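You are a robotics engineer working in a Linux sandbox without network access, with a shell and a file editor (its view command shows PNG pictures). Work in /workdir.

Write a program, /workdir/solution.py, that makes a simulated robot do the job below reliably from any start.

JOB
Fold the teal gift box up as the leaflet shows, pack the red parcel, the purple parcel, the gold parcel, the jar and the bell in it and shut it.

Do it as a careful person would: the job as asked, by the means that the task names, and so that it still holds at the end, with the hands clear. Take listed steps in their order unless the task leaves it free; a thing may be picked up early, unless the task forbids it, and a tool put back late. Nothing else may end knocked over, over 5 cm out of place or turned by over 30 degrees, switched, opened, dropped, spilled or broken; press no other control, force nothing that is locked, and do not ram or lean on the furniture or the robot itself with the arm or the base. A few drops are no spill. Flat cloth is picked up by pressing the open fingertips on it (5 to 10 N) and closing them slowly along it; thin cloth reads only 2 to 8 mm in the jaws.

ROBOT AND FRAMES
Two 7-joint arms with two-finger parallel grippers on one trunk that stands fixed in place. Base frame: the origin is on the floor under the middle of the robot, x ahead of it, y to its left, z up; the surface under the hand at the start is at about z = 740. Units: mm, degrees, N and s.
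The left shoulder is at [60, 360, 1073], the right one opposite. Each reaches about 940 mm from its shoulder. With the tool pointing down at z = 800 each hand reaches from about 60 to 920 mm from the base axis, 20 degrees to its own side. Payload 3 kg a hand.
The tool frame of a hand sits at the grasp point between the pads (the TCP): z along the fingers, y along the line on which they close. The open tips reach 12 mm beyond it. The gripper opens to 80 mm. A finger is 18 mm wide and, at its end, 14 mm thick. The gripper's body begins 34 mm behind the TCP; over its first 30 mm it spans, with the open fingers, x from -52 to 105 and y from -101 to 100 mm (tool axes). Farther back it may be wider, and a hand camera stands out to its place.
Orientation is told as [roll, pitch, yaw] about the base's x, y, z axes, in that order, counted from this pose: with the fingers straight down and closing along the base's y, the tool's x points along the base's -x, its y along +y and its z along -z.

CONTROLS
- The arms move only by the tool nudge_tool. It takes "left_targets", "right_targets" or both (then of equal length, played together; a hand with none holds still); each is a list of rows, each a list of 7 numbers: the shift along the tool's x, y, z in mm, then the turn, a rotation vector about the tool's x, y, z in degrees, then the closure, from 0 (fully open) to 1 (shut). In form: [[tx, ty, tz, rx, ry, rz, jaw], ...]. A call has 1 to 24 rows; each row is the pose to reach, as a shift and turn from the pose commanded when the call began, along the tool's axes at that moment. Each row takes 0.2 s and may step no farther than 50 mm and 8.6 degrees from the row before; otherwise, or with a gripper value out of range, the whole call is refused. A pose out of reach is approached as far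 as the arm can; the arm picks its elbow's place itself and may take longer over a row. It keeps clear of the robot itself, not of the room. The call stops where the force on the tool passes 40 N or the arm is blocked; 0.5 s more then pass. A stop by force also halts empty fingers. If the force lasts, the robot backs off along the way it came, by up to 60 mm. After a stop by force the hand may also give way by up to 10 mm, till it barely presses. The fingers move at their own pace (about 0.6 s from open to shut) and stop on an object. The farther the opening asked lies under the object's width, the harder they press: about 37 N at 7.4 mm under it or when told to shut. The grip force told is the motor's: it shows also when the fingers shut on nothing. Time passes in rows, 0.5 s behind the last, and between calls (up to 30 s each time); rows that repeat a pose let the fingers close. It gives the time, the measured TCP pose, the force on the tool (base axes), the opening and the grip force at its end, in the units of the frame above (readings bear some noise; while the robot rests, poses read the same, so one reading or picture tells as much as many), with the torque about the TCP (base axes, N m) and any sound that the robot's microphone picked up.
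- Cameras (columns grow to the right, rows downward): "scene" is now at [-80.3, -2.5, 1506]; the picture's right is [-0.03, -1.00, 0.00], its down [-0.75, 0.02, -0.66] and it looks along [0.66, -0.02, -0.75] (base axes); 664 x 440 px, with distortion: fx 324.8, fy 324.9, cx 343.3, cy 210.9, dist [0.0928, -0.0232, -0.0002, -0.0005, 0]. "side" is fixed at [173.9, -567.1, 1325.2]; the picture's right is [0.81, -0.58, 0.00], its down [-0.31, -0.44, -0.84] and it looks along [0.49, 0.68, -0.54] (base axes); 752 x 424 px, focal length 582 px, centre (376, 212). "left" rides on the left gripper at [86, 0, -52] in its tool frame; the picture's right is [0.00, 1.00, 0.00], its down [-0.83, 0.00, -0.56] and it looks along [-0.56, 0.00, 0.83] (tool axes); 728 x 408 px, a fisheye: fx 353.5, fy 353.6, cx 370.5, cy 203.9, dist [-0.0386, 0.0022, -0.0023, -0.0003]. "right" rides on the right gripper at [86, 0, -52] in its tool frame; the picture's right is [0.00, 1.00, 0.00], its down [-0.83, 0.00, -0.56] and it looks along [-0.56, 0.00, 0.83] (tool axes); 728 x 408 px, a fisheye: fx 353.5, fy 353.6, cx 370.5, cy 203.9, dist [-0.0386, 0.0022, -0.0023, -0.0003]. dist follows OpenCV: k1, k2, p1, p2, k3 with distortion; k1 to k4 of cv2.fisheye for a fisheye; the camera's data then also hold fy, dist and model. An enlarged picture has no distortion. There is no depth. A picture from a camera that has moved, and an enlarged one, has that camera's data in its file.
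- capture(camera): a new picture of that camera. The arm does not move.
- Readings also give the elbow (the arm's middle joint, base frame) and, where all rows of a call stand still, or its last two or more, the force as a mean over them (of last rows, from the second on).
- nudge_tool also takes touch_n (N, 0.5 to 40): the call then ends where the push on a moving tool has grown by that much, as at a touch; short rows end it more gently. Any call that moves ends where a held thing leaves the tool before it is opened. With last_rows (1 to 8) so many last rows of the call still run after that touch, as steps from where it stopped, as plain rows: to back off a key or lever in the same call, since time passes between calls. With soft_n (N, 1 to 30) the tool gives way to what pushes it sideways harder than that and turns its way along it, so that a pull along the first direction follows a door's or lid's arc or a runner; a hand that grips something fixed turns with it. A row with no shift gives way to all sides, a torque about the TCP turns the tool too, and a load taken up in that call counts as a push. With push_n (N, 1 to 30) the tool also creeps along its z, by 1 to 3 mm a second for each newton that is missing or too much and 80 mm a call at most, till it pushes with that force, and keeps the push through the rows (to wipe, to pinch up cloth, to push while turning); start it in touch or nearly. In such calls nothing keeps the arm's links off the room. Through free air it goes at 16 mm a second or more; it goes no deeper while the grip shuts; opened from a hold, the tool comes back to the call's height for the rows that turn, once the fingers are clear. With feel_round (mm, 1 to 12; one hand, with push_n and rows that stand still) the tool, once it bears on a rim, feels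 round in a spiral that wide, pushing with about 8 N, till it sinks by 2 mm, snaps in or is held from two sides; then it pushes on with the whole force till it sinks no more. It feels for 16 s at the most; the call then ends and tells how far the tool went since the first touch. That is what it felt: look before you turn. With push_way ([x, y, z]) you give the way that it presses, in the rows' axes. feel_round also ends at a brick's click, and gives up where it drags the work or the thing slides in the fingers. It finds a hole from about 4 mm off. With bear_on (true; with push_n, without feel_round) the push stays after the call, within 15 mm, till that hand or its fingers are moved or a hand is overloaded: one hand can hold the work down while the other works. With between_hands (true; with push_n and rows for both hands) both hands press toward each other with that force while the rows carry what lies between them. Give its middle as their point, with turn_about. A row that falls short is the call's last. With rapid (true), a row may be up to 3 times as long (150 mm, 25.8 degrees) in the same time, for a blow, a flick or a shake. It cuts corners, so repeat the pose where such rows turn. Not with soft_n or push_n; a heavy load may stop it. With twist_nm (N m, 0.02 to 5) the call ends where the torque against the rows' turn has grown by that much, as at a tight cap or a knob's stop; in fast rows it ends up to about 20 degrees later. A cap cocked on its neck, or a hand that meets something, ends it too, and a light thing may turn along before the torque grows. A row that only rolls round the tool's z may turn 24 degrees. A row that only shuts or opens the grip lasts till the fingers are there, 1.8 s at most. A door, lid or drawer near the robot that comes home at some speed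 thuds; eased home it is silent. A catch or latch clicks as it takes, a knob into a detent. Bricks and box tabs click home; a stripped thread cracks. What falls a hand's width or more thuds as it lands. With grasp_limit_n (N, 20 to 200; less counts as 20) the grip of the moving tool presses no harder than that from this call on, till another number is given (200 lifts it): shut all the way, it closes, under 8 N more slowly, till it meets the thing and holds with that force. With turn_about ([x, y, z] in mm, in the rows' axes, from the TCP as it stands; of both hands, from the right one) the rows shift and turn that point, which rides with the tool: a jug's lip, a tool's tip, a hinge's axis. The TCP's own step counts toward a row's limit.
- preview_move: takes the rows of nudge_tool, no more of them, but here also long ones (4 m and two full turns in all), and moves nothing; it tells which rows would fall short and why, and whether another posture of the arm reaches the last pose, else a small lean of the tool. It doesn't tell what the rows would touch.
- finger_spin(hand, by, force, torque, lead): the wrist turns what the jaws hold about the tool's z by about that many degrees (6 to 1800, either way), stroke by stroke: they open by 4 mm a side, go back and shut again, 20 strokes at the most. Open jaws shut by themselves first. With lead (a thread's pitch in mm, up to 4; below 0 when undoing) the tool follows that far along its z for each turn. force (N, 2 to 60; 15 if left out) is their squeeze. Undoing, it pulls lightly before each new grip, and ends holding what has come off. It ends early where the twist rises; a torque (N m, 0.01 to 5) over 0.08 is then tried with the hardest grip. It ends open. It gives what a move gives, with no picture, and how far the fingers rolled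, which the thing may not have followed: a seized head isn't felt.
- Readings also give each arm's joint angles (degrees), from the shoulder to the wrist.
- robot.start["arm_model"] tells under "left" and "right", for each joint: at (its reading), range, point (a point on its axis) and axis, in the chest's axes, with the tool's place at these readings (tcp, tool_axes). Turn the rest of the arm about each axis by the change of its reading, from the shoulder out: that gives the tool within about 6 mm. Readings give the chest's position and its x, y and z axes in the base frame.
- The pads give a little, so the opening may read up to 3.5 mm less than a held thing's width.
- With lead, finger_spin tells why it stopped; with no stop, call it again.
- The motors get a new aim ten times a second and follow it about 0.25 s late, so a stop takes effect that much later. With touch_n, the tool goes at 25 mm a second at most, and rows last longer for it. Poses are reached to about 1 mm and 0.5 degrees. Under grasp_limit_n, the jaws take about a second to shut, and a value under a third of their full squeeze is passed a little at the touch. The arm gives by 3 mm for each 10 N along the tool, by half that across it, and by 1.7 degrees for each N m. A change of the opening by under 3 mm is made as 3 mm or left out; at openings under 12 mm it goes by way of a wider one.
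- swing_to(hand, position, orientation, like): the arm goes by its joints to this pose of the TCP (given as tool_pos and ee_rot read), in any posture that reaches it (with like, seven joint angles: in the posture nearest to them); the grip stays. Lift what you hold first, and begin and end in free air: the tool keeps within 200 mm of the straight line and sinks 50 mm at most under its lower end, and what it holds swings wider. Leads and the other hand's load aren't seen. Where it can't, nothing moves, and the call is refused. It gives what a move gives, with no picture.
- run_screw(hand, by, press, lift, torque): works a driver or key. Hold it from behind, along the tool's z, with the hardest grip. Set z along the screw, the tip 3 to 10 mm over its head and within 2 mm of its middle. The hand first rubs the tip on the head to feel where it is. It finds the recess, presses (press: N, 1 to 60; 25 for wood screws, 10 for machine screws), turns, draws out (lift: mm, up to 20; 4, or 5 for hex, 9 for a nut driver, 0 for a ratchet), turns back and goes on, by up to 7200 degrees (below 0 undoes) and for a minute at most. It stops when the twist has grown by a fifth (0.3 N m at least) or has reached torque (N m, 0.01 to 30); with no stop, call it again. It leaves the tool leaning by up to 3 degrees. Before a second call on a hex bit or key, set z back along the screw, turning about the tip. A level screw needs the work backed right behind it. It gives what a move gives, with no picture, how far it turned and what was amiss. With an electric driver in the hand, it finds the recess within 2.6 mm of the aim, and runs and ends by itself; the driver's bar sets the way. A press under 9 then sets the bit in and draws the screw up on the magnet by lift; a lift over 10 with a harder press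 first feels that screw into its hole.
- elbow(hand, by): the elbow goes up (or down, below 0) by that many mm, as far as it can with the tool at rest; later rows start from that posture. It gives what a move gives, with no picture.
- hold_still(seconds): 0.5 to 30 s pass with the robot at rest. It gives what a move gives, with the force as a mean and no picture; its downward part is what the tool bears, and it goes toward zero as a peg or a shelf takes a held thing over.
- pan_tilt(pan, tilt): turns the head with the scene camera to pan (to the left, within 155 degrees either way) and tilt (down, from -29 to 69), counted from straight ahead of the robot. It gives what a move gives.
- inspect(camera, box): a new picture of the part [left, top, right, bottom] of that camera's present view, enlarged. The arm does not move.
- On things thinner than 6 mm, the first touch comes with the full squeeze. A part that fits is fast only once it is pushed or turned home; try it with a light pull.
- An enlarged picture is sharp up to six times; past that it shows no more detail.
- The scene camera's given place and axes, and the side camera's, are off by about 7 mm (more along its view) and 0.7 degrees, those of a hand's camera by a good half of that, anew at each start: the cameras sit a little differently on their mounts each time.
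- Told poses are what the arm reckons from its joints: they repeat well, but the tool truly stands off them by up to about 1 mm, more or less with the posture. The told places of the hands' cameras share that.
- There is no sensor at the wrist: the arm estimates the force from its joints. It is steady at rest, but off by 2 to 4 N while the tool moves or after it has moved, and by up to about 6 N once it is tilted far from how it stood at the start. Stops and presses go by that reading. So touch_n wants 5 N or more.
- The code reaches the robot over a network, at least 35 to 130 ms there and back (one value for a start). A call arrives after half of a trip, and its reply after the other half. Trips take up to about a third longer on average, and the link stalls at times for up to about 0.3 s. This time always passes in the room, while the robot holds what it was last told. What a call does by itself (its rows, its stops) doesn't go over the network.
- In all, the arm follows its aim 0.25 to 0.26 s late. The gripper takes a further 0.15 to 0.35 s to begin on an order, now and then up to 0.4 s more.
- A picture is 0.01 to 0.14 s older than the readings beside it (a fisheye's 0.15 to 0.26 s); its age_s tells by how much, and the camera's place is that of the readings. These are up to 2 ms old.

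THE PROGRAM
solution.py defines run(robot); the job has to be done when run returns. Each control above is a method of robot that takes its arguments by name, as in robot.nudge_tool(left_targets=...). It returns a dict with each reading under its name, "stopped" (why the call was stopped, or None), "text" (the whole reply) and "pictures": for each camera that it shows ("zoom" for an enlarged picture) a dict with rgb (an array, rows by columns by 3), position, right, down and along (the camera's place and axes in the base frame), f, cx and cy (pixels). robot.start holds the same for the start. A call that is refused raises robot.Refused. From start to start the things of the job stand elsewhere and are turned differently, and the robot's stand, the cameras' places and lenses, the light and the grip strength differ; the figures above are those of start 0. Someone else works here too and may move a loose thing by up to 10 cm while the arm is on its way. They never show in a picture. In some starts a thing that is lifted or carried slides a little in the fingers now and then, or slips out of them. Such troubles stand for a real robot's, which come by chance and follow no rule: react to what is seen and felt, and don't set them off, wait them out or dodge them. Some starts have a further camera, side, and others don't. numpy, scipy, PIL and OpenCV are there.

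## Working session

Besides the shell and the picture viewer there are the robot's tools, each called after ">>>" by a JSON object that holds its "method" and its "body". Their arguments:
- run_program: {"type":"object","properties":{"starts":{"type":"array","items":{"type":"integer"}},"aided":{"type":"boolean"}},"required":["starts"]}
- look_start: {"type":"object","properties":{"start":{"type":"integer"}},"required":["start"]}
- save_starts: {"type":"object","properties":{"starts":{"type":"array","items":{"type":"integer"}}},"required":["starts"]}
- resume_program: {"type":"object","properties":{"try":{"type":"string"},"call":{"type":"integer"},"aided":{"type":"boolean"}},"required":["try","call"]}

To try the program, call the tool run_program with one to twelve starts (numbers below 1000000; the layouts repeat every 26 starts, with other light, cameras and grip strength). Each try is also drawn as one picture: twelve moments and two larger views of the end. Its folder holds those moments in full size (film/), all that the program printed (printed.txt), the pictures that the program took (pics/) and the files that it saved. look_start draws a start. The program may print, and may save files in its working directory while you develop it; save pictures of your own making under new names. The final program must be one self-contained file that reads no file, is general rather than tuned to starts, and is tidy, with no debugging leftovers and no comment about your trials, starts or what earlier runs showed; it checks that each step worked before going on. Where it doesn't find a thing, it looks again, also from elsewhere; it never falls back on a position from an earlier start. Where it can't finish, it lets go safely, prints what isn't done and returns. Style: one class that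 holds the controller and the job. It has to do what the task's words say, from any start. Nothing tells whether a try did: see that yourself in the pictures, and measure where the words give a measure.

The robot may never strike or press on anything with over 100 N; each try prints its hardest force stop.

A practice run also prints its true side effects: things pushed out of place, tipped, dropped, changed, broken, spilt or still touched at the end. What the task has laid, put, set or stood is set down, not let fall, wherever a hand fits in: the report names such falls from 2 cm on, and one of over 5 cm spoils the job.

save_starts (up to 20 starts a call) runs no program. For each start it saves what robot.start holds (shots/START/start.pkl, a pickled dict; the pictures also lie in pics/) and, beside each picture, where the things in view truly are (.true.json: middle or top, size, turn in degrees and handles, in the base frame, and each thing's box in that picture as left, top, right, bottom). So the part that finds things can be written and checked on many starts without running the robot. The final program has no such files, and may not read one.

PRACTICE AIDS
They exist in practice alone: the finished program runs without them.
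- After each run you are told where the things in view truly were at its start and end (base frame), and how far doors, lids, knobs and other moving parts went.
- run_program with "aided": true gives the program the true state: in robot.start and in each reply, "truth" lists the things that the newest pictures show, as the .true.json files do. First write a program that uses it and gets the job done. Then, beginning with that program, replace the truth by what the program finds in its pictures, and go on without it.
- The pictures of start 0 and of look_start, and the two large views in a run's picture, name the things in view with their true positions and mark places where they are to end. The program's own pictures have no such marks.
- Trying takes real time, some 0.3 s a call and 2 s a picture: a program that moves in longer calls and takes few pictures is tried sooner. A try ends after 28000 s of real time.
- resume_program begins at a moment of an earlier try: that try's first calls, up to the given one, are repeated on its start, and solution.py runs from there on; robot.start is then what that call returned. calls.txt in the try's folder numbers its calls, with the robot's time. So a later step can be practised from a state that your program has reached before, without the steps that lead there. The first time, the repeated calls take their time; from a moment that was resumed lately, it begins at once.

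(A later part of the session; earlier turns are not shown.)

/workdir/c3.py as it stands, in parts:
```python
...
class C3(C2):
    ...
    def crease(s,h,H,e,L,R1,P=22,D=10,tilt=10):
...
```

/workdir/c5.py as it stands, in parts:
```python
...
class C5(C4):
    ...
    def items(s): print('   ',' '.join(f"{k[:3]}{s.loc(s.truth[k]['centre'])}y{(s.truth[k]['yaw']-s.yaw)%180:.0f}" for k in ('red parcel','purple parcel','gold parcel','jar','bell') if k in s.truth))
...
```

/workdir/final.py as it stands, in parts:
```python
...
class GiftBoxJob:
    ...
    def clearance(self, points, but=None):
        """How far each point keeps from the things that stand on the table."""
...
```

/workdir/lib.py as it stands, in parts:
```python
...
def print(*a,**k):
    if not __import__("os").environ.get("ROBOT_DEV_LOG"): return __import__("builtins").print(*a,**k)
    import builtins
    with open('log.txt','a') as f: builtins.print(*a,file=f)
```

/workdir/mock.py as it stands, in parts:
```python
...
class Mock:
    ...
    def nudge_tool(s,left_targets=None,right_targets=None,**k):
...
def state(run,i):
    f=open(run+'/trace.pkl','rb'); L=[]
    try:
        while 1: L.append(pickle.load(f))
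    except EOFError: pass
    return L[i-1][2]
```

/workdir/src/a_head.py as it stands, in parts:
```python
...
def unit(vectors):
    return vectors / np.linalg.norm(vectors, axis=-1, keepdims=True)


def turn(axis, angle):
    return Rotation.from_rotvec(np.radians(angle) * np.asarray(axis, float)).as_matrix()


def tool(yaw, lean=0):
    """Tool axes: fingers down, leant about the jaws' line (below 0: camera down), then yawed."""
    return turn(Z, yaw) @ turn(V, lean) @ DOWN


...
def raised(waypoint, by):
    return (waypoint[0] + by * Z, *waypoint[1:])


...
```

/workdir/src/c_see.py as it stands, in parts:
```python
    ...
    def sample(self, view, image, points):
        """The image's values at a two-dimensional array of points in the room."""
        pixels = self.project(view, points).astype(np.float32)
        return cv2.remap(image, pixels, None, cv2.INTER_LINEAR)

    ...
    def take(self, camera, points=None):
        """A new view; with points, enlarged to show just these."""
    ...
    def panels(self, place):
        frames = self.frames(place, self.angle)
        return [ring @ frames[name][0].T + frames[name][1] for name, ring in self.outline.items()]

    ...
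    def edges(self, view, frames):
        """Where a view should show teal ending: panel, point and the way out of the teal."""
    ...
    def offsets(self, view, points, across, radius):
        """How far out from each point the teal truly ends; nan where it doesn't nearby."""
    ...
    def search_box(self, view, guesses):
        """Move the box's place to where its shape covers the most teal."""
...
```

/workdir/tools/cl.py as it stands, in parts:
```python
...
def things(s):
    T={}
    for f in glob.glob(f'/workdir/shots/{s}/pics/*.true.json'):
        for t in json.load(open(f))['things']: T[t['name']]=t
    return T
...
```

```bash
cd /workdir && cat > src/e_move.py <<'E'

    # ------------------------------------------------------------------ moving

    def reading(self, hand, name):
        return np.array(self.state[f'{HAND[hand]}_{name}'], float)

    def opening(self, hand):
        return float(self.reading(hand, 'gripper_width'))

    def squeeze(self, hand):
        return float(self.reading(hand, 'grip_force'))

    def measured(self, hand):
        axes = Rotation.from_euler('xyz', self.reading(hand, 'ee_rot'), degrees=True).as_matrix()
        return self.reading(hand, 'tool_pos'), axes @ DOWN, self.opening(hand)

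    def at(self, point, axes, opening, way=U, reach=0, up=0):
        """The waypoint that brings a point of the hand to a point in the box frame.

        The hand's point lies `up` above the fingertips and `reach` from their middle, along
        whichever of the tool's x and y lies nearer to `way`.
        """
        along = way @ axes[:, :2]
        index = abs(along).argmax()
        offset = np.sign(along[index]) * reach * axes[:, index] + (TIP - up) * axes[:, 2]
        box = turn(Z, self.place[2])
        return vec(*self.place[:2], TABLE) + box @ (point - offset), box @ axes, opening

    @staticmethod
    def tilt_and_yaw(hand, axes):
        """Tool axes as a tilt and a yaw, the yaw counted within that wrist's range."""
        axis = np.cross(axes[:, 2], Z)
        size = np.linalg.norm(axis)
        tilt = axis / max(size, 1e-9) * np.degrees(np.arctan2(size, -axes[2, 2]))
        level = turn(tilt, -1) @ axes @ DOWN
        least = 65 * hand - 175
        yaw = np.degrees(np.arctan2(level[1, 0], level[0, 0]))
        return vec(*tilt[:2], (yaw - least) % 360 + least)

    def between(self, hand, start, end, count):
        """Even steps from one waypoint to another; the jaws get their order at once."""
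        ends = [np.r_[position, self.tilt_and_yaw(hand, axes)] for position, axes, _ in (start, end)]
        return [(part[:3], turn((*part[3:5], 0), 1) @ tool(part[5]), end[2])
                for part in np.linspace(*ends, count + 1)]

    def rows(self, ways, step, swing):
        """The hands' ways, cut into rows that are short enough and played together."""
        rows = {hand: [self.aim[hand]] for hand in ways}
        for ends in zip(*ways.values()):
            count = 1
            for hand, end in zip(ways, ends):
                turns = Rotation.from_matrix([axes for _, axes, _ in
                                              self.between(hand, rows[hand][-1], end, 8)])
                rate = 8 * np.degrees((turns[:-1].inv() * turns[1:]).magnitude().max())
                length = np.linalg.norm(end[0] - rows[hand][-1][0])
                count = max(count, int(max(rate / swing, length / step) + 0.999))
            for hand, end in zip(ways, ends):
                rows[hand] += self.between(hand, rows[hand][-1], end, count)[1:]
        return {hand: row[1:] for hand, row in rows.items()}

    def nudge(self, rows, **options):
        targets = {}
        for hand, row in rows.items():
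            origin, frame, _ = self.aim[hand]
            targets[f'{HAND[hand]}_targets'] = [
                np.r_[(position - origin) @ frame,
                      Rotation.from_matrix(frame.T @ axes).as_rotvec(degrees=True),
                      np.clip(1 - opening / 80, 0, 1)].tolist() for position, axes, opening in row]
        self.state = self.robot.nudge_tool(**targets, **options)
        halted = self.state['stopped'] or 'short by' in self.state['text']
        for hand, row in rows.items():
            self.aim[hand] = (*self.measured(hand)[:2], row[-1][2]) if halted else row[-1]

    def move(self, ways, step=40, swing=8.2, holding=False, **options):
        """Take each hand through its waypoints, all at the same pace.

        A stop is a trouble, unless card that was only being pushed has slid off the fingers.
        """
        rows = self.rows(ways, step, swing)
        while any(rows.values()):
            batch = {hand: row[:BATCH] for hand, row in rows.items()}
            self.nudge(batch, **options)
            stop, done = self.state['stopped'], BATCH
            if stop:
                check('left the tool' in stop and not holding, stop)
                done = max(int(re.search(r'\d+|$', stop).group() or 1) - 1, 1)
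            else:
                check(all(np.linalg.norm(self.aim[hand][0] - row[-1][0]) < 15
                          for hand, row in batch.items()), 'a pose is out of reach')
            rows = self.rows({hand: row[done:] for hand, row in rows.items()}, step, swing + 0.2)

    def go(self, hand, *waypoints, **options):
        self.move({hand: waypoints}, **options)

    def wait(self, seconds):
        self.state = self.robot.hold_still(seconds=seconds)

    def rise(self, hand, height):
        position = self.aim[hand][0]
        self.go(hand, raised(self.aim[hand], max(TABLE + height - position[2], 0)))

    def park(self, *hands):
        """Take hands up and out of the head camera's view of the table."""
        self.move({hand: [raised(self.aim[hand], max(TABLE + 240 - self.aim[hand][0][2], 0)),
                          (PARKED[hand], tool(0), 80)] for hand in hands})

    def back_off(self):
        """Loosen both grips and draw the hands out of the work."""
        for hand in HAND:
            position, axes, opening = self.measured(hand)
            if position[2] < TABLE + 280:
                loose = position + 2 * Z, axes, min(opening + 8, 80)
                self.aim[hand] = position, axes, opening
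                drawn = (position - 45 * axes[:, 2] + 25 * Z, *loose[1:])
                self.nudge(self.rows({hand: [loose] * 3 + [drawn, raised(drawn, 50)]}, 20, 8))
                self.aim[hand] = self.measured(hand)

    def attempt(self, step, *arguments):
        """Run a step; if it goes wrong, say so and back off."""
        try:
            step(*arguments)
        except (RuntimeError, self.robot.Refused) as trouble:
            print(f'{step.__name__}: {trouble}')
            self.back_off()
            return False
        return True

    def insist(self, tries, step, *arguments):
        """Run a step till it works."""
        check(any(self.attempt(step, *arguments) for _ in range(tries)),
              f'{step.__name__} does not work')
E
cat > src/f_find.py <<'E'

    # ------------------------------------------------------------------ finding the box

    def views(self):
        """The box enlarged by the head camera, and seen by the hands that are near it."""
        views = [self.take('scene', np.vstack(self.panels(self.place)))]
        return views + [self.take(HAND[hand]) for hand in HAND if np.linalg.norm(
            self.aim[hand][0] - vec(*self.place[:2], TABLE)) < 480]

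    def find_box(self, yaws):
        """Search the whole table for the box, turned about as one of these yaws."""
        self.overview = self.take('scene')
        teal = self.sample(self.overview, self.overview['teal'], GRID)[..., 1] > 0.33
        teal = cv2.morphologyEx(np.uint8(teal), cv2.MORPH_OPEN, np.ones((5, 5), np.uint8))
        check(teal.sum() * CELL ** 2 > 8000, 'the box is not in sight')
        x, y, _ = np.median(GRID[teal > 0], 0)
        shifts = range(-90, 91, 30)
        self.search_box(self.overview, [vec(x + dx, y + dy, yaw)
                                        for dx in shifts for dy in shifts for yaw in yaws])

    def match_box(self, views, creases):
        """Fit the place, then each crease within its range; tells the share of edges found."""
        self.fit(views, [], (16, 12, 8, 5), ignored=creases)
        for name, (low, high) in creases.items():
            def support(angle):
                frames = self.frames(self.place, {**self.angle, name: angle})
                return sum(np.nansum(1 - (self.offsets(view, *self.edges(view, frames)[1:], 3) / 3) ** 2)
                           for view in views)

            self.angle[name] = max(np.linspace(low, high, int((high - low) / 4) + 1), key=support)
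        found, expected = self.fit(views, list(creases), (5, 4, 3, 3))
        return found / max(expected, 100)

    def look(self, creases=None):
        """Measure the box's place and some creases anew; tells how far the box has moved."""
        before, angle = self.place, dict(self.angle)
        share = self.match_box(self.views(), creases or {})
        if share < 0.4:
            first = self.place, self.angle
            self.place, self.angle = before, angle
            self.find_box(before[2] + np.arange(-30, 31, 10))
            second = self.match_box(self.views(), creases or {})
            if second < share:
                self.place, self.angle = first
            check(max(share, second) > 0.2, 'the box is not seen well')
        return np.linalg.norm((self.place - before) * (1, 1, 3))

    def hover(self, ways, creases=None):
        """Bring hands to waypoints that ways() gives, and look, till the box is found to stay."""
        for _ in range(4):
            self.move({hand: [waypoint] * 2 for hand, waypoint in ways().items()})
            if self.look(creases) < 25:
                return
        check(False, 'the box keeps moving')

    @staticmethod
    def reachable(hand, point):
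        """The nearest point at which that hand can point down with ease."""
        way = point[:2] - SHOULDER[hand]
        return vec(*SHOULDER[hand] + unit(way) * np.clip(np.linalg.norm(way), 350, 750), point[2])

    def calibrate(self):
        """Find the flat blank, and from its edges how the three cameras sit on their mounts."""
        self.park(*HAND)
        self.find_box(range(-180, 180, 15))
        middle = np.vstack(self.panels(self.place)).mean(0) + 260 * Z
        views = self.views()[:1]
        self.go(-1, *[(self.reachable(-1, middle), tool(20, 20), 80)] * 2)
        views.append(self.take('left'))
        self.move({hand: [(self.reachable(hand, middle + shift), tool(yaw, lean), 80)] * 2
                   for hand, shift, yaw, lean in ((-1, vec(45, 130, 0), -110, 0),
                                                  (1, vec(-30, -270, 0), 80, -8))})
        views += [self.take('left'), self.take('right')]
        for error in self.mount.values():
            error[:] = 0
        self.fit(views, [], (24, 18, 12, 8, 6, 4, 3, 3), mounts=True)
        for view in views:
            gaps = self.offsets(view, *self.edges(view, self.frames(self.place, self.angle))[1:], 3)
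            check((abs(gaps) < 1.5).mean() > 0.35, 'the views of the box disagree')
        check(all(abs(error / (20, 20, 20, 2.5, 2.5, 2.5)).max() < 1
                  for error in self.mount.values()), 'the box has moved meanwhile')
E
cat > src/g_sides.py <<'E'

    # ------------------------------------------------------------------ the sides

    def rock(self, hand, side):
        """Give a flat side its first bend: squeeze it from edge to base and tip the hand."""
        def pose(height, span, tip, opening=None):
            return self.at(vec(side * (SIDE_U - 10), 0, height), turn(V, -side * tip) @ tool(90 * hand),
                           opening or span, -side * U, span / 2 + PAD)

        def tip_height(reach):
            position, axes, _ = self.measured(hand)
            return position[2] + TIP * axes[2, 2] + reach * abs(axes[2, 1]) - TABLE

        self.go(hand, *[pose(height, 51, -2) for height in (30, 12, 7, 5, 3.5, 2, 0, -2)])
        touch = tip_height(51 / 2 + PAD)
        check(1 < touch < 6.5, 'the fingers do not rest on the blank')
        pressed = touch - 22 / np.clip(self.reading(hand, 'wrist_force')[2] / (touch + 2), 1.8, 3)
        self.go(hand, *[pose(touch + 0.3, span, -2, order)
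                        for span, order in ((51, 51), (47.5, 44), (44, 44))])
        self.go(hand, pose(pressed, 44, -2), pose(pressed, 44, -2, 40.8), step=4)
        order = 40.8
        while self.squeeze(hand) < 12 and order > 35:
            order -= 3.2
            self.go(hand, pose(pressed, 44, -2, order))
        check(self.squeeze(hand) > 7, "the side's edge is not between the fingers")
        self.floor[hand] = tip_height(-self.opening(hand) / 2)
        self.go(hand, pose(pressed, self.opening(hand) + 1, 31, order), swing=2.5)
        span = self.opening(hand)
        self.wait(2)
        self.go(hand, pose(touch, span, 31, order), pose(touch + 2, span + 4, 31, 54),
                pose(touch + 2, 54, 31), pose(touch + 8, 54, 0))
        self.shift_box(-8 * side)

    def prise(self, hand, side):
        """Pinch a slightly bent side by its edge and turn it up."""
        ahead = max(self.angle[f'{HAND[side]} side'] - 17, 0)

        def pose(out, height, tip, span, opening, share=1.0, reach=0.5):
            bend = turn(V, -side * ahead * share)
            return self.at(side * SIDE_U * U + bend @ vec(side * out, 0, height),
                           bend @ turn(V, -side * tip) @ tool(90 * hand), opening, side * U, span * reach)

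        low = self.floor[hand] + 2.2
        self.go(hand, pose(58, low + 30, -10, 54, 54), pose(58, low + 10, -10, 54, 54),
                pose(56, low + 5, -10, 44, 28), *[pose(out, low + up, -10, 28, 28) for out, up in (
                    (54, 2), (51, 0.5), (47, 0), (43, 0), (40, 0))])
        self.go(hand, *[pose(40, low, -10, span, 0) for span in (26, 23, 22, 20)])
        self.go(hand, *[pose(out, low + up, tip, span, 0, 1 - up / 30) for out, up, tip, span in (
            (40, 4, -10, 16), (40, 9, -10, 13), (40, 15, -10, 10), (38, 21, -8, 8), (36, 26, -4, 6),
            (33, 30, 0, 6))], holding=True)
        check(self.opening(hand) > 1, 'the side has slipped out')
        tip = np.clip((self.opening(hand) - 2.6) * 11, 0, 40)
        self.go(hand, pose(18, 41, tip, 5, 0, 0), step=4, swing=4, holding=True)
        self.wait(1)
        self.go(hand, pose(16, 42, tip, 0, 64, 0), pose(20, 44, tip / 2, 0, 64, 0),
                pose(22, 46, 0, 0, 64, 0))
        self.shift_box(18 * side)
        self.angle[f'{HAND[side]} side'] = 58

    def shift_box(self, along):
        self.place = self.place + along * vec(cos(self.place[2]), sin(self.place[2]), 0)

    def lift_side(self, hand, side):
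        """Bend a side up far enough to be held."""
        name = f'{HAND[side]} side'
        for _ in range(7):
            self.hover(lambda: {hand: self.at(vec(side * 135, 0, 105), tool(90 * hand), 54)},
                       {name: (0, 72)})
            if self.angle[name] > 38:
                return
            self.attempt(self.rock if self.angle[name] < 9 else self.prise, hand, side)
        check(False, f'the {name} does not come up')

    def drag(self, hand, side, path):
        """Hold the blank by a raised side and take it along a path of places."""
        def pose(out, height, opening):
            return self.at(vec(side * (SIDE_U + out), 0, height), tool(90 * hand), opening)

        middle = SIDE_HEIGHT * cos(self.angle[f'{HAND[side]} side']) / 2 - 4
        self.go(hand, pose(middle, 60, 64), pose(middle, 36, 64), pose(middle, 14, 64))
        self.go(hand, *[pose(middle * share, height, 0) for share, height in (
            (0.8, 14), (0.6, 14), (0.4, 17), (0.2, 21), (0, 25), (0, 28))])
        check(1.2 < self.opening(hand) < 7, 'the side is not in the grip')
        waypoints = []
        for self.place in path:
            waypoints.append(pose(0, 31, 0))
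        self.go(hand, *waypoints, pose(0, 27, 0), pose(0, 25, 0), step=25, holding=True)
        self.go(hand, pose(0, 25, 40), pose(0, 25, 40), pose(0, 100, 40))
        self.shift_box(-5 * side)
        self.angle[f'{HAND[side]} side'] = 59

    def zone_margin(self, zone, places):
        """How far points given in the box frame keep from other things, at each place."""
        return np.array([self.clearance(zone @ turn(Z, yaw).T + vec(x, y, TABLE)).min()
                         for x, y, yaw in places])

    def best_place(self, zone, xs, ideal):
        """The place for the box where a zone is free and the right hand reaches the box well."""
        places = np.array([(x, y, -90) for x in xs for y in range(0, 440, 8)], float)
        reach = np.linalg.norm(places[:, :2] - SHOULDER[1], axis=1)
        cost = (10 * np.maximum(12 - self.zone_margin(zone, places), 0)
                + 3 * np.maximum(reach - 790, 0) + 0.3 * np.linalg.norm(places[:, :2] - ideal, axis=1))
        return places[cost.argmin()]

    def path_to(self, goal, hand, side):
        """Places from the box's own to a goal, bowed so as to keep clear of other things."""
        count = int(max(abs(goal[2] - self.place[2]) / 6, np.linalg.norm(goal - self.place) / 20)) + 2
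        share = np.linspace(0, 1, count + 1)[1:, None]
        zone = self.rim[1][self.rim[3]]

        def cost(path):
            held = path[:, :2] + side * SIDE_U * np.c_[cos(path[:, 2]), sin(path[:, 2])]
            cramp = np.maximum(330 - np.linalg.norm(held - SHOULDER[hand], axis=1), 0)
            brush = np.maximum(20 - self.zone_margin(zone, path), 0)
            overhang = np.maximum(self.edge + 50 - path[:, 0], 0)
            return (5 * brush + cramp + overhang).sum() + 0.1 * abs(np.diff(path, axis=0)).sum()

        return min((self.place + (goal - self.place) * share + sin(180 * share) * (dx, dy, 0)
                    for dx in range(-120, 61, 30) for dy in range(-60, 91, 30)), key=cost)

    def bring_side(self, hand, side, goal):
        """Lift a side and take the blank by it to its working place."""
        self.lift_side(hand, side)
        self.drag(hand, side, self.path_to(goal, hand, side))
        self.hover(lambda: {hand: self.at(vec(side * 135, 0, 130), tool(90 * hand), 54)},
                   {f'{HAND[side]} side': (40, 72)})
        check(np.linalg.norm((self.place - goal) * (1, 1, 4)) < 25, 'the blank is not in its place')

    def hold_down(self, hand, u, v, opening=50, depth=7):
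        """Press the blank on the table with both fingertips."""
        self.go(hand, *[self.at(vec(u, v, height), tool(90 + 90 * hand, -10), opening, hand * U, 8)
                        for height in (100, 25, 9, 5, 3, 3 - depth / 2, 3 - depth)])
        sunk = self.measured(hand)[0][2] - self.aim[hand][0][2]
        check(3 < sunk < 14, 'the hand does not rest on the base')

    def push_side(self, side, top, dwell):
        """Push a raised side over with the back of the shut fingers, so that it stays upright."""
        def pose(angle, out=0):
            bite = 2 + max(angle - 135, 0) / 10 - out
            length = SIDE_HEIGHT - 9 * (angle >= 90)
            across = length * cos(angle) + 1.5 * sin(angle) - bite * sin(max(angle, 90))
            height = 1.5 + length * sin(angle) - 1.5 * cos(angle) + bite * cos(max(angle, 90))
            return self.at(vec(side * (SIDE_U + across), -20, height - 9 * (angle < 90)), tool(90),
                           0, -side * U, 13 if angle < 90 else 10)

        start = self.angle[f'{HAND[side]} side']
        self.go(side, raised(pose(start, 16), 70), pose(start, 16), pose(start, 5),
                *[pose(angle) for angle in np.linspace(start, min(top, 136), int(min(top, 136) - start) // 8 + 2)])
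        if top > 141:
            self.go(side, *[pose(angle) for angle in np.linspace(141, top, 4)])
        self.wait(dwell)
        self.go(side, *[pose(angle) for angle in (140, 120, 102) if angle < top], pose(92, 3),
                pose(90, 14), raised(pose(90, 14), 70))
        self.angle[f'{HAND[side]} side'] = 90

    def fold_ear(self, side, end, top=160):
        """Sweep an ear round with one finger and squeeze it against the side with the other."""
        def pose(angle, opening, out=0, wall=87):
            outward = vec(side * sin(wall), 0, -cos(wall))
            along = end * V * cos(angle) - outward * sin(angle)
            normal = outward * cos(angle) + end * V * sin(angle)
            length = 43 if angle < 90 else 34 + max(angle - 120, 0) / 8
            u, v, _ = (vec(side * (SIDE_U + 32 * cos(wall) + 10 * (angle < 90)), end * (EAR_V + 9), 0)
                       + length * along + (1.5 + out) * normal)
            return self.at(vec(u, v, 24), tool(90), opening, -side * U, opening / 2)

        self.go(side, raised(pose(-60, 56, 9), 70), pose(-60, 56, 9),
                *[pose(angle, 56) for angle in (-48, -36, -24, -12, 0, 12, 25, 40, 55, 70, 85, 100, 115)])
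        self.go(side, pose(125, 42, wall=88), pose(135, 42, wall=88), pose(145, 28, wall=89),
                pose(top - 5, 28, wall=90), pose(top, 3.2 - 38 * sin(top) / cos(top), wall=90))
        self.wait(1.5)
        self.go(side, pose(145, 40, wall=88), pose(130, 56), pose(115, 56), pose(100, 56, 2),
                pose(91, 56, 8), raised(pose(91, 56, 8), 60))
        self.angle[f'{HAND[side]} {END[end]} ear'] = 89

    def fold_side(self, side):
        """Stand one side up and turn its ears in, while the other hand holds the blank down."""
        wall = f'{HAND[side]} side'
        ears = {end: f'{HAND[side]} {END[end]} ear' for end in (-side, side)}

        def above():
            return {side: self.at(vec(side * 175, 10, 120), tool(90), 0),
                    -side: self.at(vec(-side * 75, 10, 110), tool(90 - 90 * side, -10), 50)}

        creases = {wall: (40, 100), **dict.fromkeys(ears.values(), (-60, 110))}
        self.hover(above, creases if self.angle[wall] > 70 else {wall: (40, 100)})
        self.hold_down(-side, -side * 55, 10)
        if self.angle[wall] < 75:
            self.push_side(side, 158, 8)
        for end, ear in ears.items():
            if self.angle[ear] < 83:
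                self.fold_ear(side, end)
        self.angle[wall] = 84
        self.push_side(side, 108, 0.5)
        self.rise(-side, 110)
        self.hover(above, creases)
        check(self.angle[wall] > 82 and all(self.angle[ear] > 82 for ear in ears.values()),
              f'the {wall} or one of its ears has sprung back')
E
cat > src/h_front.py <<'E'

    # ------------------------------------------------------------------ the front wall

    def raise_front(self):
        """Hook a pad's upper ledge under the strip that overhangs the table and swing it up."""
        axes = turn(U, 22) @ tool(180, -14)

        def ledge(v, height, up=18):
            return self.at(vec(30, v, height), axes, 80, -V, 40, up)

        def pose(angle, out=0):
            length, up = (87, 18) if angle < 68 else (70, 0)
            return ledge(FRONT_V - length * cos(angle) - (1.5 + out) * sin(angle),
                         1.5 + length * sin(angle) - (1.5 + out) * cos(angle), up)

        self.go(1, ledge(-186, 110), ledge(-186, 20), ledge(-186, -4), ledge(-174, -4), ledge(-162, -4))
        self.go(1, *[pose(angle) for angle in (3, 8, 15, 23, 31, 39, 48, 57, 66, 75, 84, 92, 96, 96)])
        self.go(1, pose(84), pose(70), pose(58), pose(48), pose(45, 8), raised(pose(45, 8), 10),
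                ledge(-170, 90), ledge(-185, 125))
        self.angle['front wall'] = 44

    def roll_front(self):
        """Push the front wall up against the ears and the rest of the strip over them."""
        def way(angle):
            return vec(0, -cos(angle), sin(angle))

        def pose(wall, curl, length, tip, back, out=0):
            top = min(90, max(curl / 2, curl - 12))
            point = (vec(30, FRONT_V, 1.5) + 45 * way(wall) + 7 * way(wall + top)
                     + length * way(wall + curl) + (1.5 + out) * way(wall + curl - 90))
            return self.at(point, turn(U, tip) @ tool(180, -14), 37, V, 37 / 2 + back)

        start = self.angle['front wall'] + 1
        self.go(1, raised(pose(start, 0, 34, 5, 10, 28), 55), pose(start, 0, 34, 5, 10, 28),
                pose(start, 0, 34, 5, 10, 5),
                *[pose(wall, 8, 34, 5, 10) for wall in np.linspace(start + 10, 90, 5)])
        for stretch in (((22, 34, 5, 10), (34, 34, 5, 10), (46, 35, 5, 10), (58, 36, 8, 10), (70, 36, 12, 10)),
                        ((80, 27, 16, 0), (90, 27, 16, 0)), ((100, 27, 16, 0), (112, 28, 12, 0)),
                        ((124, 31, 6, 0), (135, 36, 0, 0))):
            self.go(1, *[pose(90, *part, -3) for part in stretch])
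            check(self.reading(1, 'wrist_force')[2] < 32, 'the strip is jammed on an ear')
        check(self.reading(1, 'wrist_force')[2] < 14, 'the strip has not gone over the ears')
        self.angle.update({'front wall': 89, 'wall top': 90, 'inner wall': 50})

    def lock_front(self):
        """Squeeze the inner wall against the front wall and press its tabs into their slots."""
        def pose(span, height, opening, tip=0):
            return self.at(vec(30, FRONT_V - 1.5 + span / 2, height), turn(U, tip) @ tool(180), opening)

        self.go(1, pose(37, 21, 37), pose(33, 17, 30), pose(30, 14, 30), pose(27, 13, 23),
                pose(24, 12, 23), pose(23, 12, 23))
        self.go(1, pose(20, 12, 0), pose(17, 12, 0), pose(15, 12, 0), pose(13, 12, 0))
        heard = self.state['text']
        for tip in (12, -12) * 4:
            if self.opening(1) < 11:
                break
            self.go(1, pose(self.opening(1), 14, 0, tip), swing=6)
            heard += self.state['text']
        check(self.opening(1) < 11, 'the inner wall does not come upright')
        self.go(1, pose(10, 12, 6.5), pose(10, 12, 6.5), swing=6)
        for height in (2, -1):
            if heard.count('click') < 2:
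                self.go(1, pose(10, height, 6.5), step=2)
                heard += self.state['text']
        self.go(1, pose(10, 11, 6.5), pose(10, 12, 30), pose(10, 12, 30), pose(10, 90, 30))
        self.angle.update({'front wall': 89.5, 'wall top': 86, 'inner wall': 93})
        check('click' in heard, 'the tabs have not clicked')

    def fold_front(self):
        """Roll the front strip over the ears, while the left hand holds the back of the base."""
        def above():
            return {1: self.at(vec(90, -150, 130), tool(180, -14), 80),
                    -1: self.at(vec(-80, 60, 110), tool(0, -10), 80)}

        self.hover(above, {'front wall': (0, 92)})
        self.hold_down(-1, -55, 82, 80, 8)
        if self.angle['front wall'] < 30:
            self.raise_front()
        self.roll_front()
        self.rise(-1, 100)
        self.go(-1, self.at(vec(-220, 60, 130), tool(0), 80))
        self.lock_front()
E
cat > src/i_lid.py <<'E'

    # ------------------------------------------------------------------ the lid

    @staticmethod
    def lid_frame(wall, slope=None):
        """The lid's hinge, the way along the lid and its inner normal, for a back wall's angle."""
        slope = wall if slope is None else slope
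        along = vec(0, cos(slope), sin(slope))
        return (vec(0, BACK_V, 1.5) + (LID_V - BACK_V) * vec(0, cos(wall), sin(wall)), along,
                np.cross(U, along))

    def pinch(self, crease, flat, normal, aside, lean, angle, opening, out):
        """The hand astride a panel that is folded by an angle, leant along the panel's crease."""
        way = flat * cos(angle) + normal * sin(angle)
        z, x = -way * cos(lean) - aside * sin(lean), way * sin(lean) - aside * cos(lean)
        return self.at(crease + out * way, np.c_[x, np.cross(z, x), z], opening)

    def at_flap(self, wall, angle, opening, out=19):
        hinge, along, normal = self.lid_frame(wall)
        return self.pinch(hinge + (FLAP_V - LID_V) * along - 80 * U, along, normal, -U, 55,
                          angle, opening, out)

    def at_wing(self, side, wall, angle, opening, out=17):
        hinge, along, normal = self.lid_frame(wall)
        return self.pinch(hinge + 81 * along + side * WING_U * U, side * U, normal, along, 24,
                          angle, opening, out)

    def at_front(self, height, opening):
        return self.at(vec(60, FRONT_V + 3.4, height), tool(180, -8), opening)

    def tipped(self, waypoint, angle):
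        """A waypoint carried along as the tray is tipped toward the robot and lifted a little."""
        pivot, box, _ = self.at(vec(0, FRONT_V - 1.5, 0), np.eye(3), 0, up=TIP)
        tip = box @ turn(U, angle) @ box.T
        return (pivot + tip @ (waypoint[0] - pivot) + 1.5 * min(angle, 14) * Z, tip @ waypoint[1],
                waypoint[2])

    def take_tray(self, goal):
        """Hold the tray by its front wall and slide it to a place."""
        self.hover(lambda: {1: self.at_front(110, 30)})
        self.go(1, self.at_front(50, 30), self.at_front(14, 30), *[self.at_front(12, 0)] * 3)
        check(7 < self.opening(1) < 12, 'the front wall is not in the grip')
        self.place = goal
        self.go(1, self.at_front(13, 0), self.at_front(12, 0), step=20, swing=4, holding=True)

    def leave_tray(self):
        self.go(1, self.at_front(11, 40), self.at_front(11, 40), self.at_front(85, 40))

    def raise_back(self):
        """Tip the tray so that the flap can be pinched, and lift the lid by it as the tray sinks."""
        tips = np.linspace(0, 42, 11)
        self.go(-1, self.at(vec(-250, 150, 240), tool(150), 80))
        try:
            self.go(1, *[self.tipped(self.at_front(12, 0), tip) for tip in tips[1:]], holding=True)
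            wall = self.angle['back wall']
            self.go(-1, *[self.tipped(self.at_flap(wall, 0, opening, out), 42) for opening, out in (
                (80, 75), (80, 19), (0, 19), (0, 19), (0, 19))])
            check(1.2 < self.opening(-1) < 6, 'the flap is not in the grip')
        except RuntimeError:
            self.go(-1, self.tipped(self.at_flap(0, 0, 80, 90), 42))
            self.go(1, *[self.tipped(self.at_front(12, 0), tip) for tip in tips[-2::-1]])
            raise
        self.move({1: [self.tipped(self.at_front(12 - (tip == 0), 0), tip) for tip in tips[-2::-1]],
                   -1: [self.tipped(self.at_flap(55 - tip * 1.3, 0, 0), tip) for tip in tips[-2::-1]]})
        self.sweep(-1, lambda wall: self.at_flap(wall, 0, 0), 55, 94, 3)
        self.sweep(-1, lambda wall: self.at_flap(wall, 0, 0), 94, 59)

    def sweep(self, hand, pose, start, end, dwell=0):
        """Carry a pinched panel through an arc, and let the crease set there."""
        angles = np.linspace(start, end, int(abs(end - start) / 7.3) + 2)
        self.go(hand, *[pose(angle) for angle in angles[1:]], holding=True)
        check(self.opening(hand) > 1, 'the card has slipped out')
        if dwell:
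            self.wait(dwell)

    def fold_wing(self, side, rest):
        """Pinch a wing, fold it over and bring it back to where it stays."""
        def pose(angle, opening=0, out=17):
            return self.at_wing(side, 49, angle, opening, out)

        self.go(side, raised(pose(0, 70, 90), 40), pose(0, 70, 55), pose(0, 70), *[pose(0)] * 3)
        check(1.2 < self.opening(side) < 6, 'the wing is not in the grip')
        self.sweep(side, pose, 0, 94, 3)
        self.sweep(side, pose, 94, rest)

    def fold_lid(self, goal):
        """Bend the back wall up and fold the flap and both wings; one hand always holds the lid."""
        self.take_tray(goal)
        self.raise_back()
        self.sweep(-1, lambda angle: self.at_flap(59, angle, 0), 0, 108, 3)
        self.sweep(-1, lambda angle: self.at_flap(59, angle, 0), 108, 62)
        self.sweep(-1, lambda wall: self.at_flap(wall, 62, 0), 59, 49)
        self.leave_tray()
        self.go(1, self.at(vec(220, 0, 170), tool(150, -20), 70))
        self.fold_wing(1, 53)
        self.go(-1, self.at_flap(49, 62, 30), self.at_flap(49, 62, 30), self.at_flap(49, 62, 30, 60),
                self.at(vec(-230, 150, 250), tool(60), 70))
        self.fold_wing(-1, 78)
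        self.go(-1, *[self.at_wing(-1, 49, 78, 50, out) for out in (17, 17, 60)],
                self.at(vec(-250, 100, 270), tool(20), 70))
        self.go(1, *[self.at_wing(1, 45, 53, opening, out)
                     for opening, out in ((0, 17), (30, 17), (30, 17), (30, 70))])
        self.angle.update({'back wall': 40, 'flap': 60, 'left wing': 52, 'right wing': 52})
        self.hover(lambda: {1: self.at(vec(150, -40, 170), tool(140), 60)},
                   {'back wall': (20, 60), **dict.fromkeys(('flap', 'left wing', 'right wing'), (0, 80))})
        check(min(self.angle[name] for name in ('flap', 'left wing', 'right wing')) > 35,
              'the flap or a wing has not stayed folded')
E
```

```text
(no output)
```

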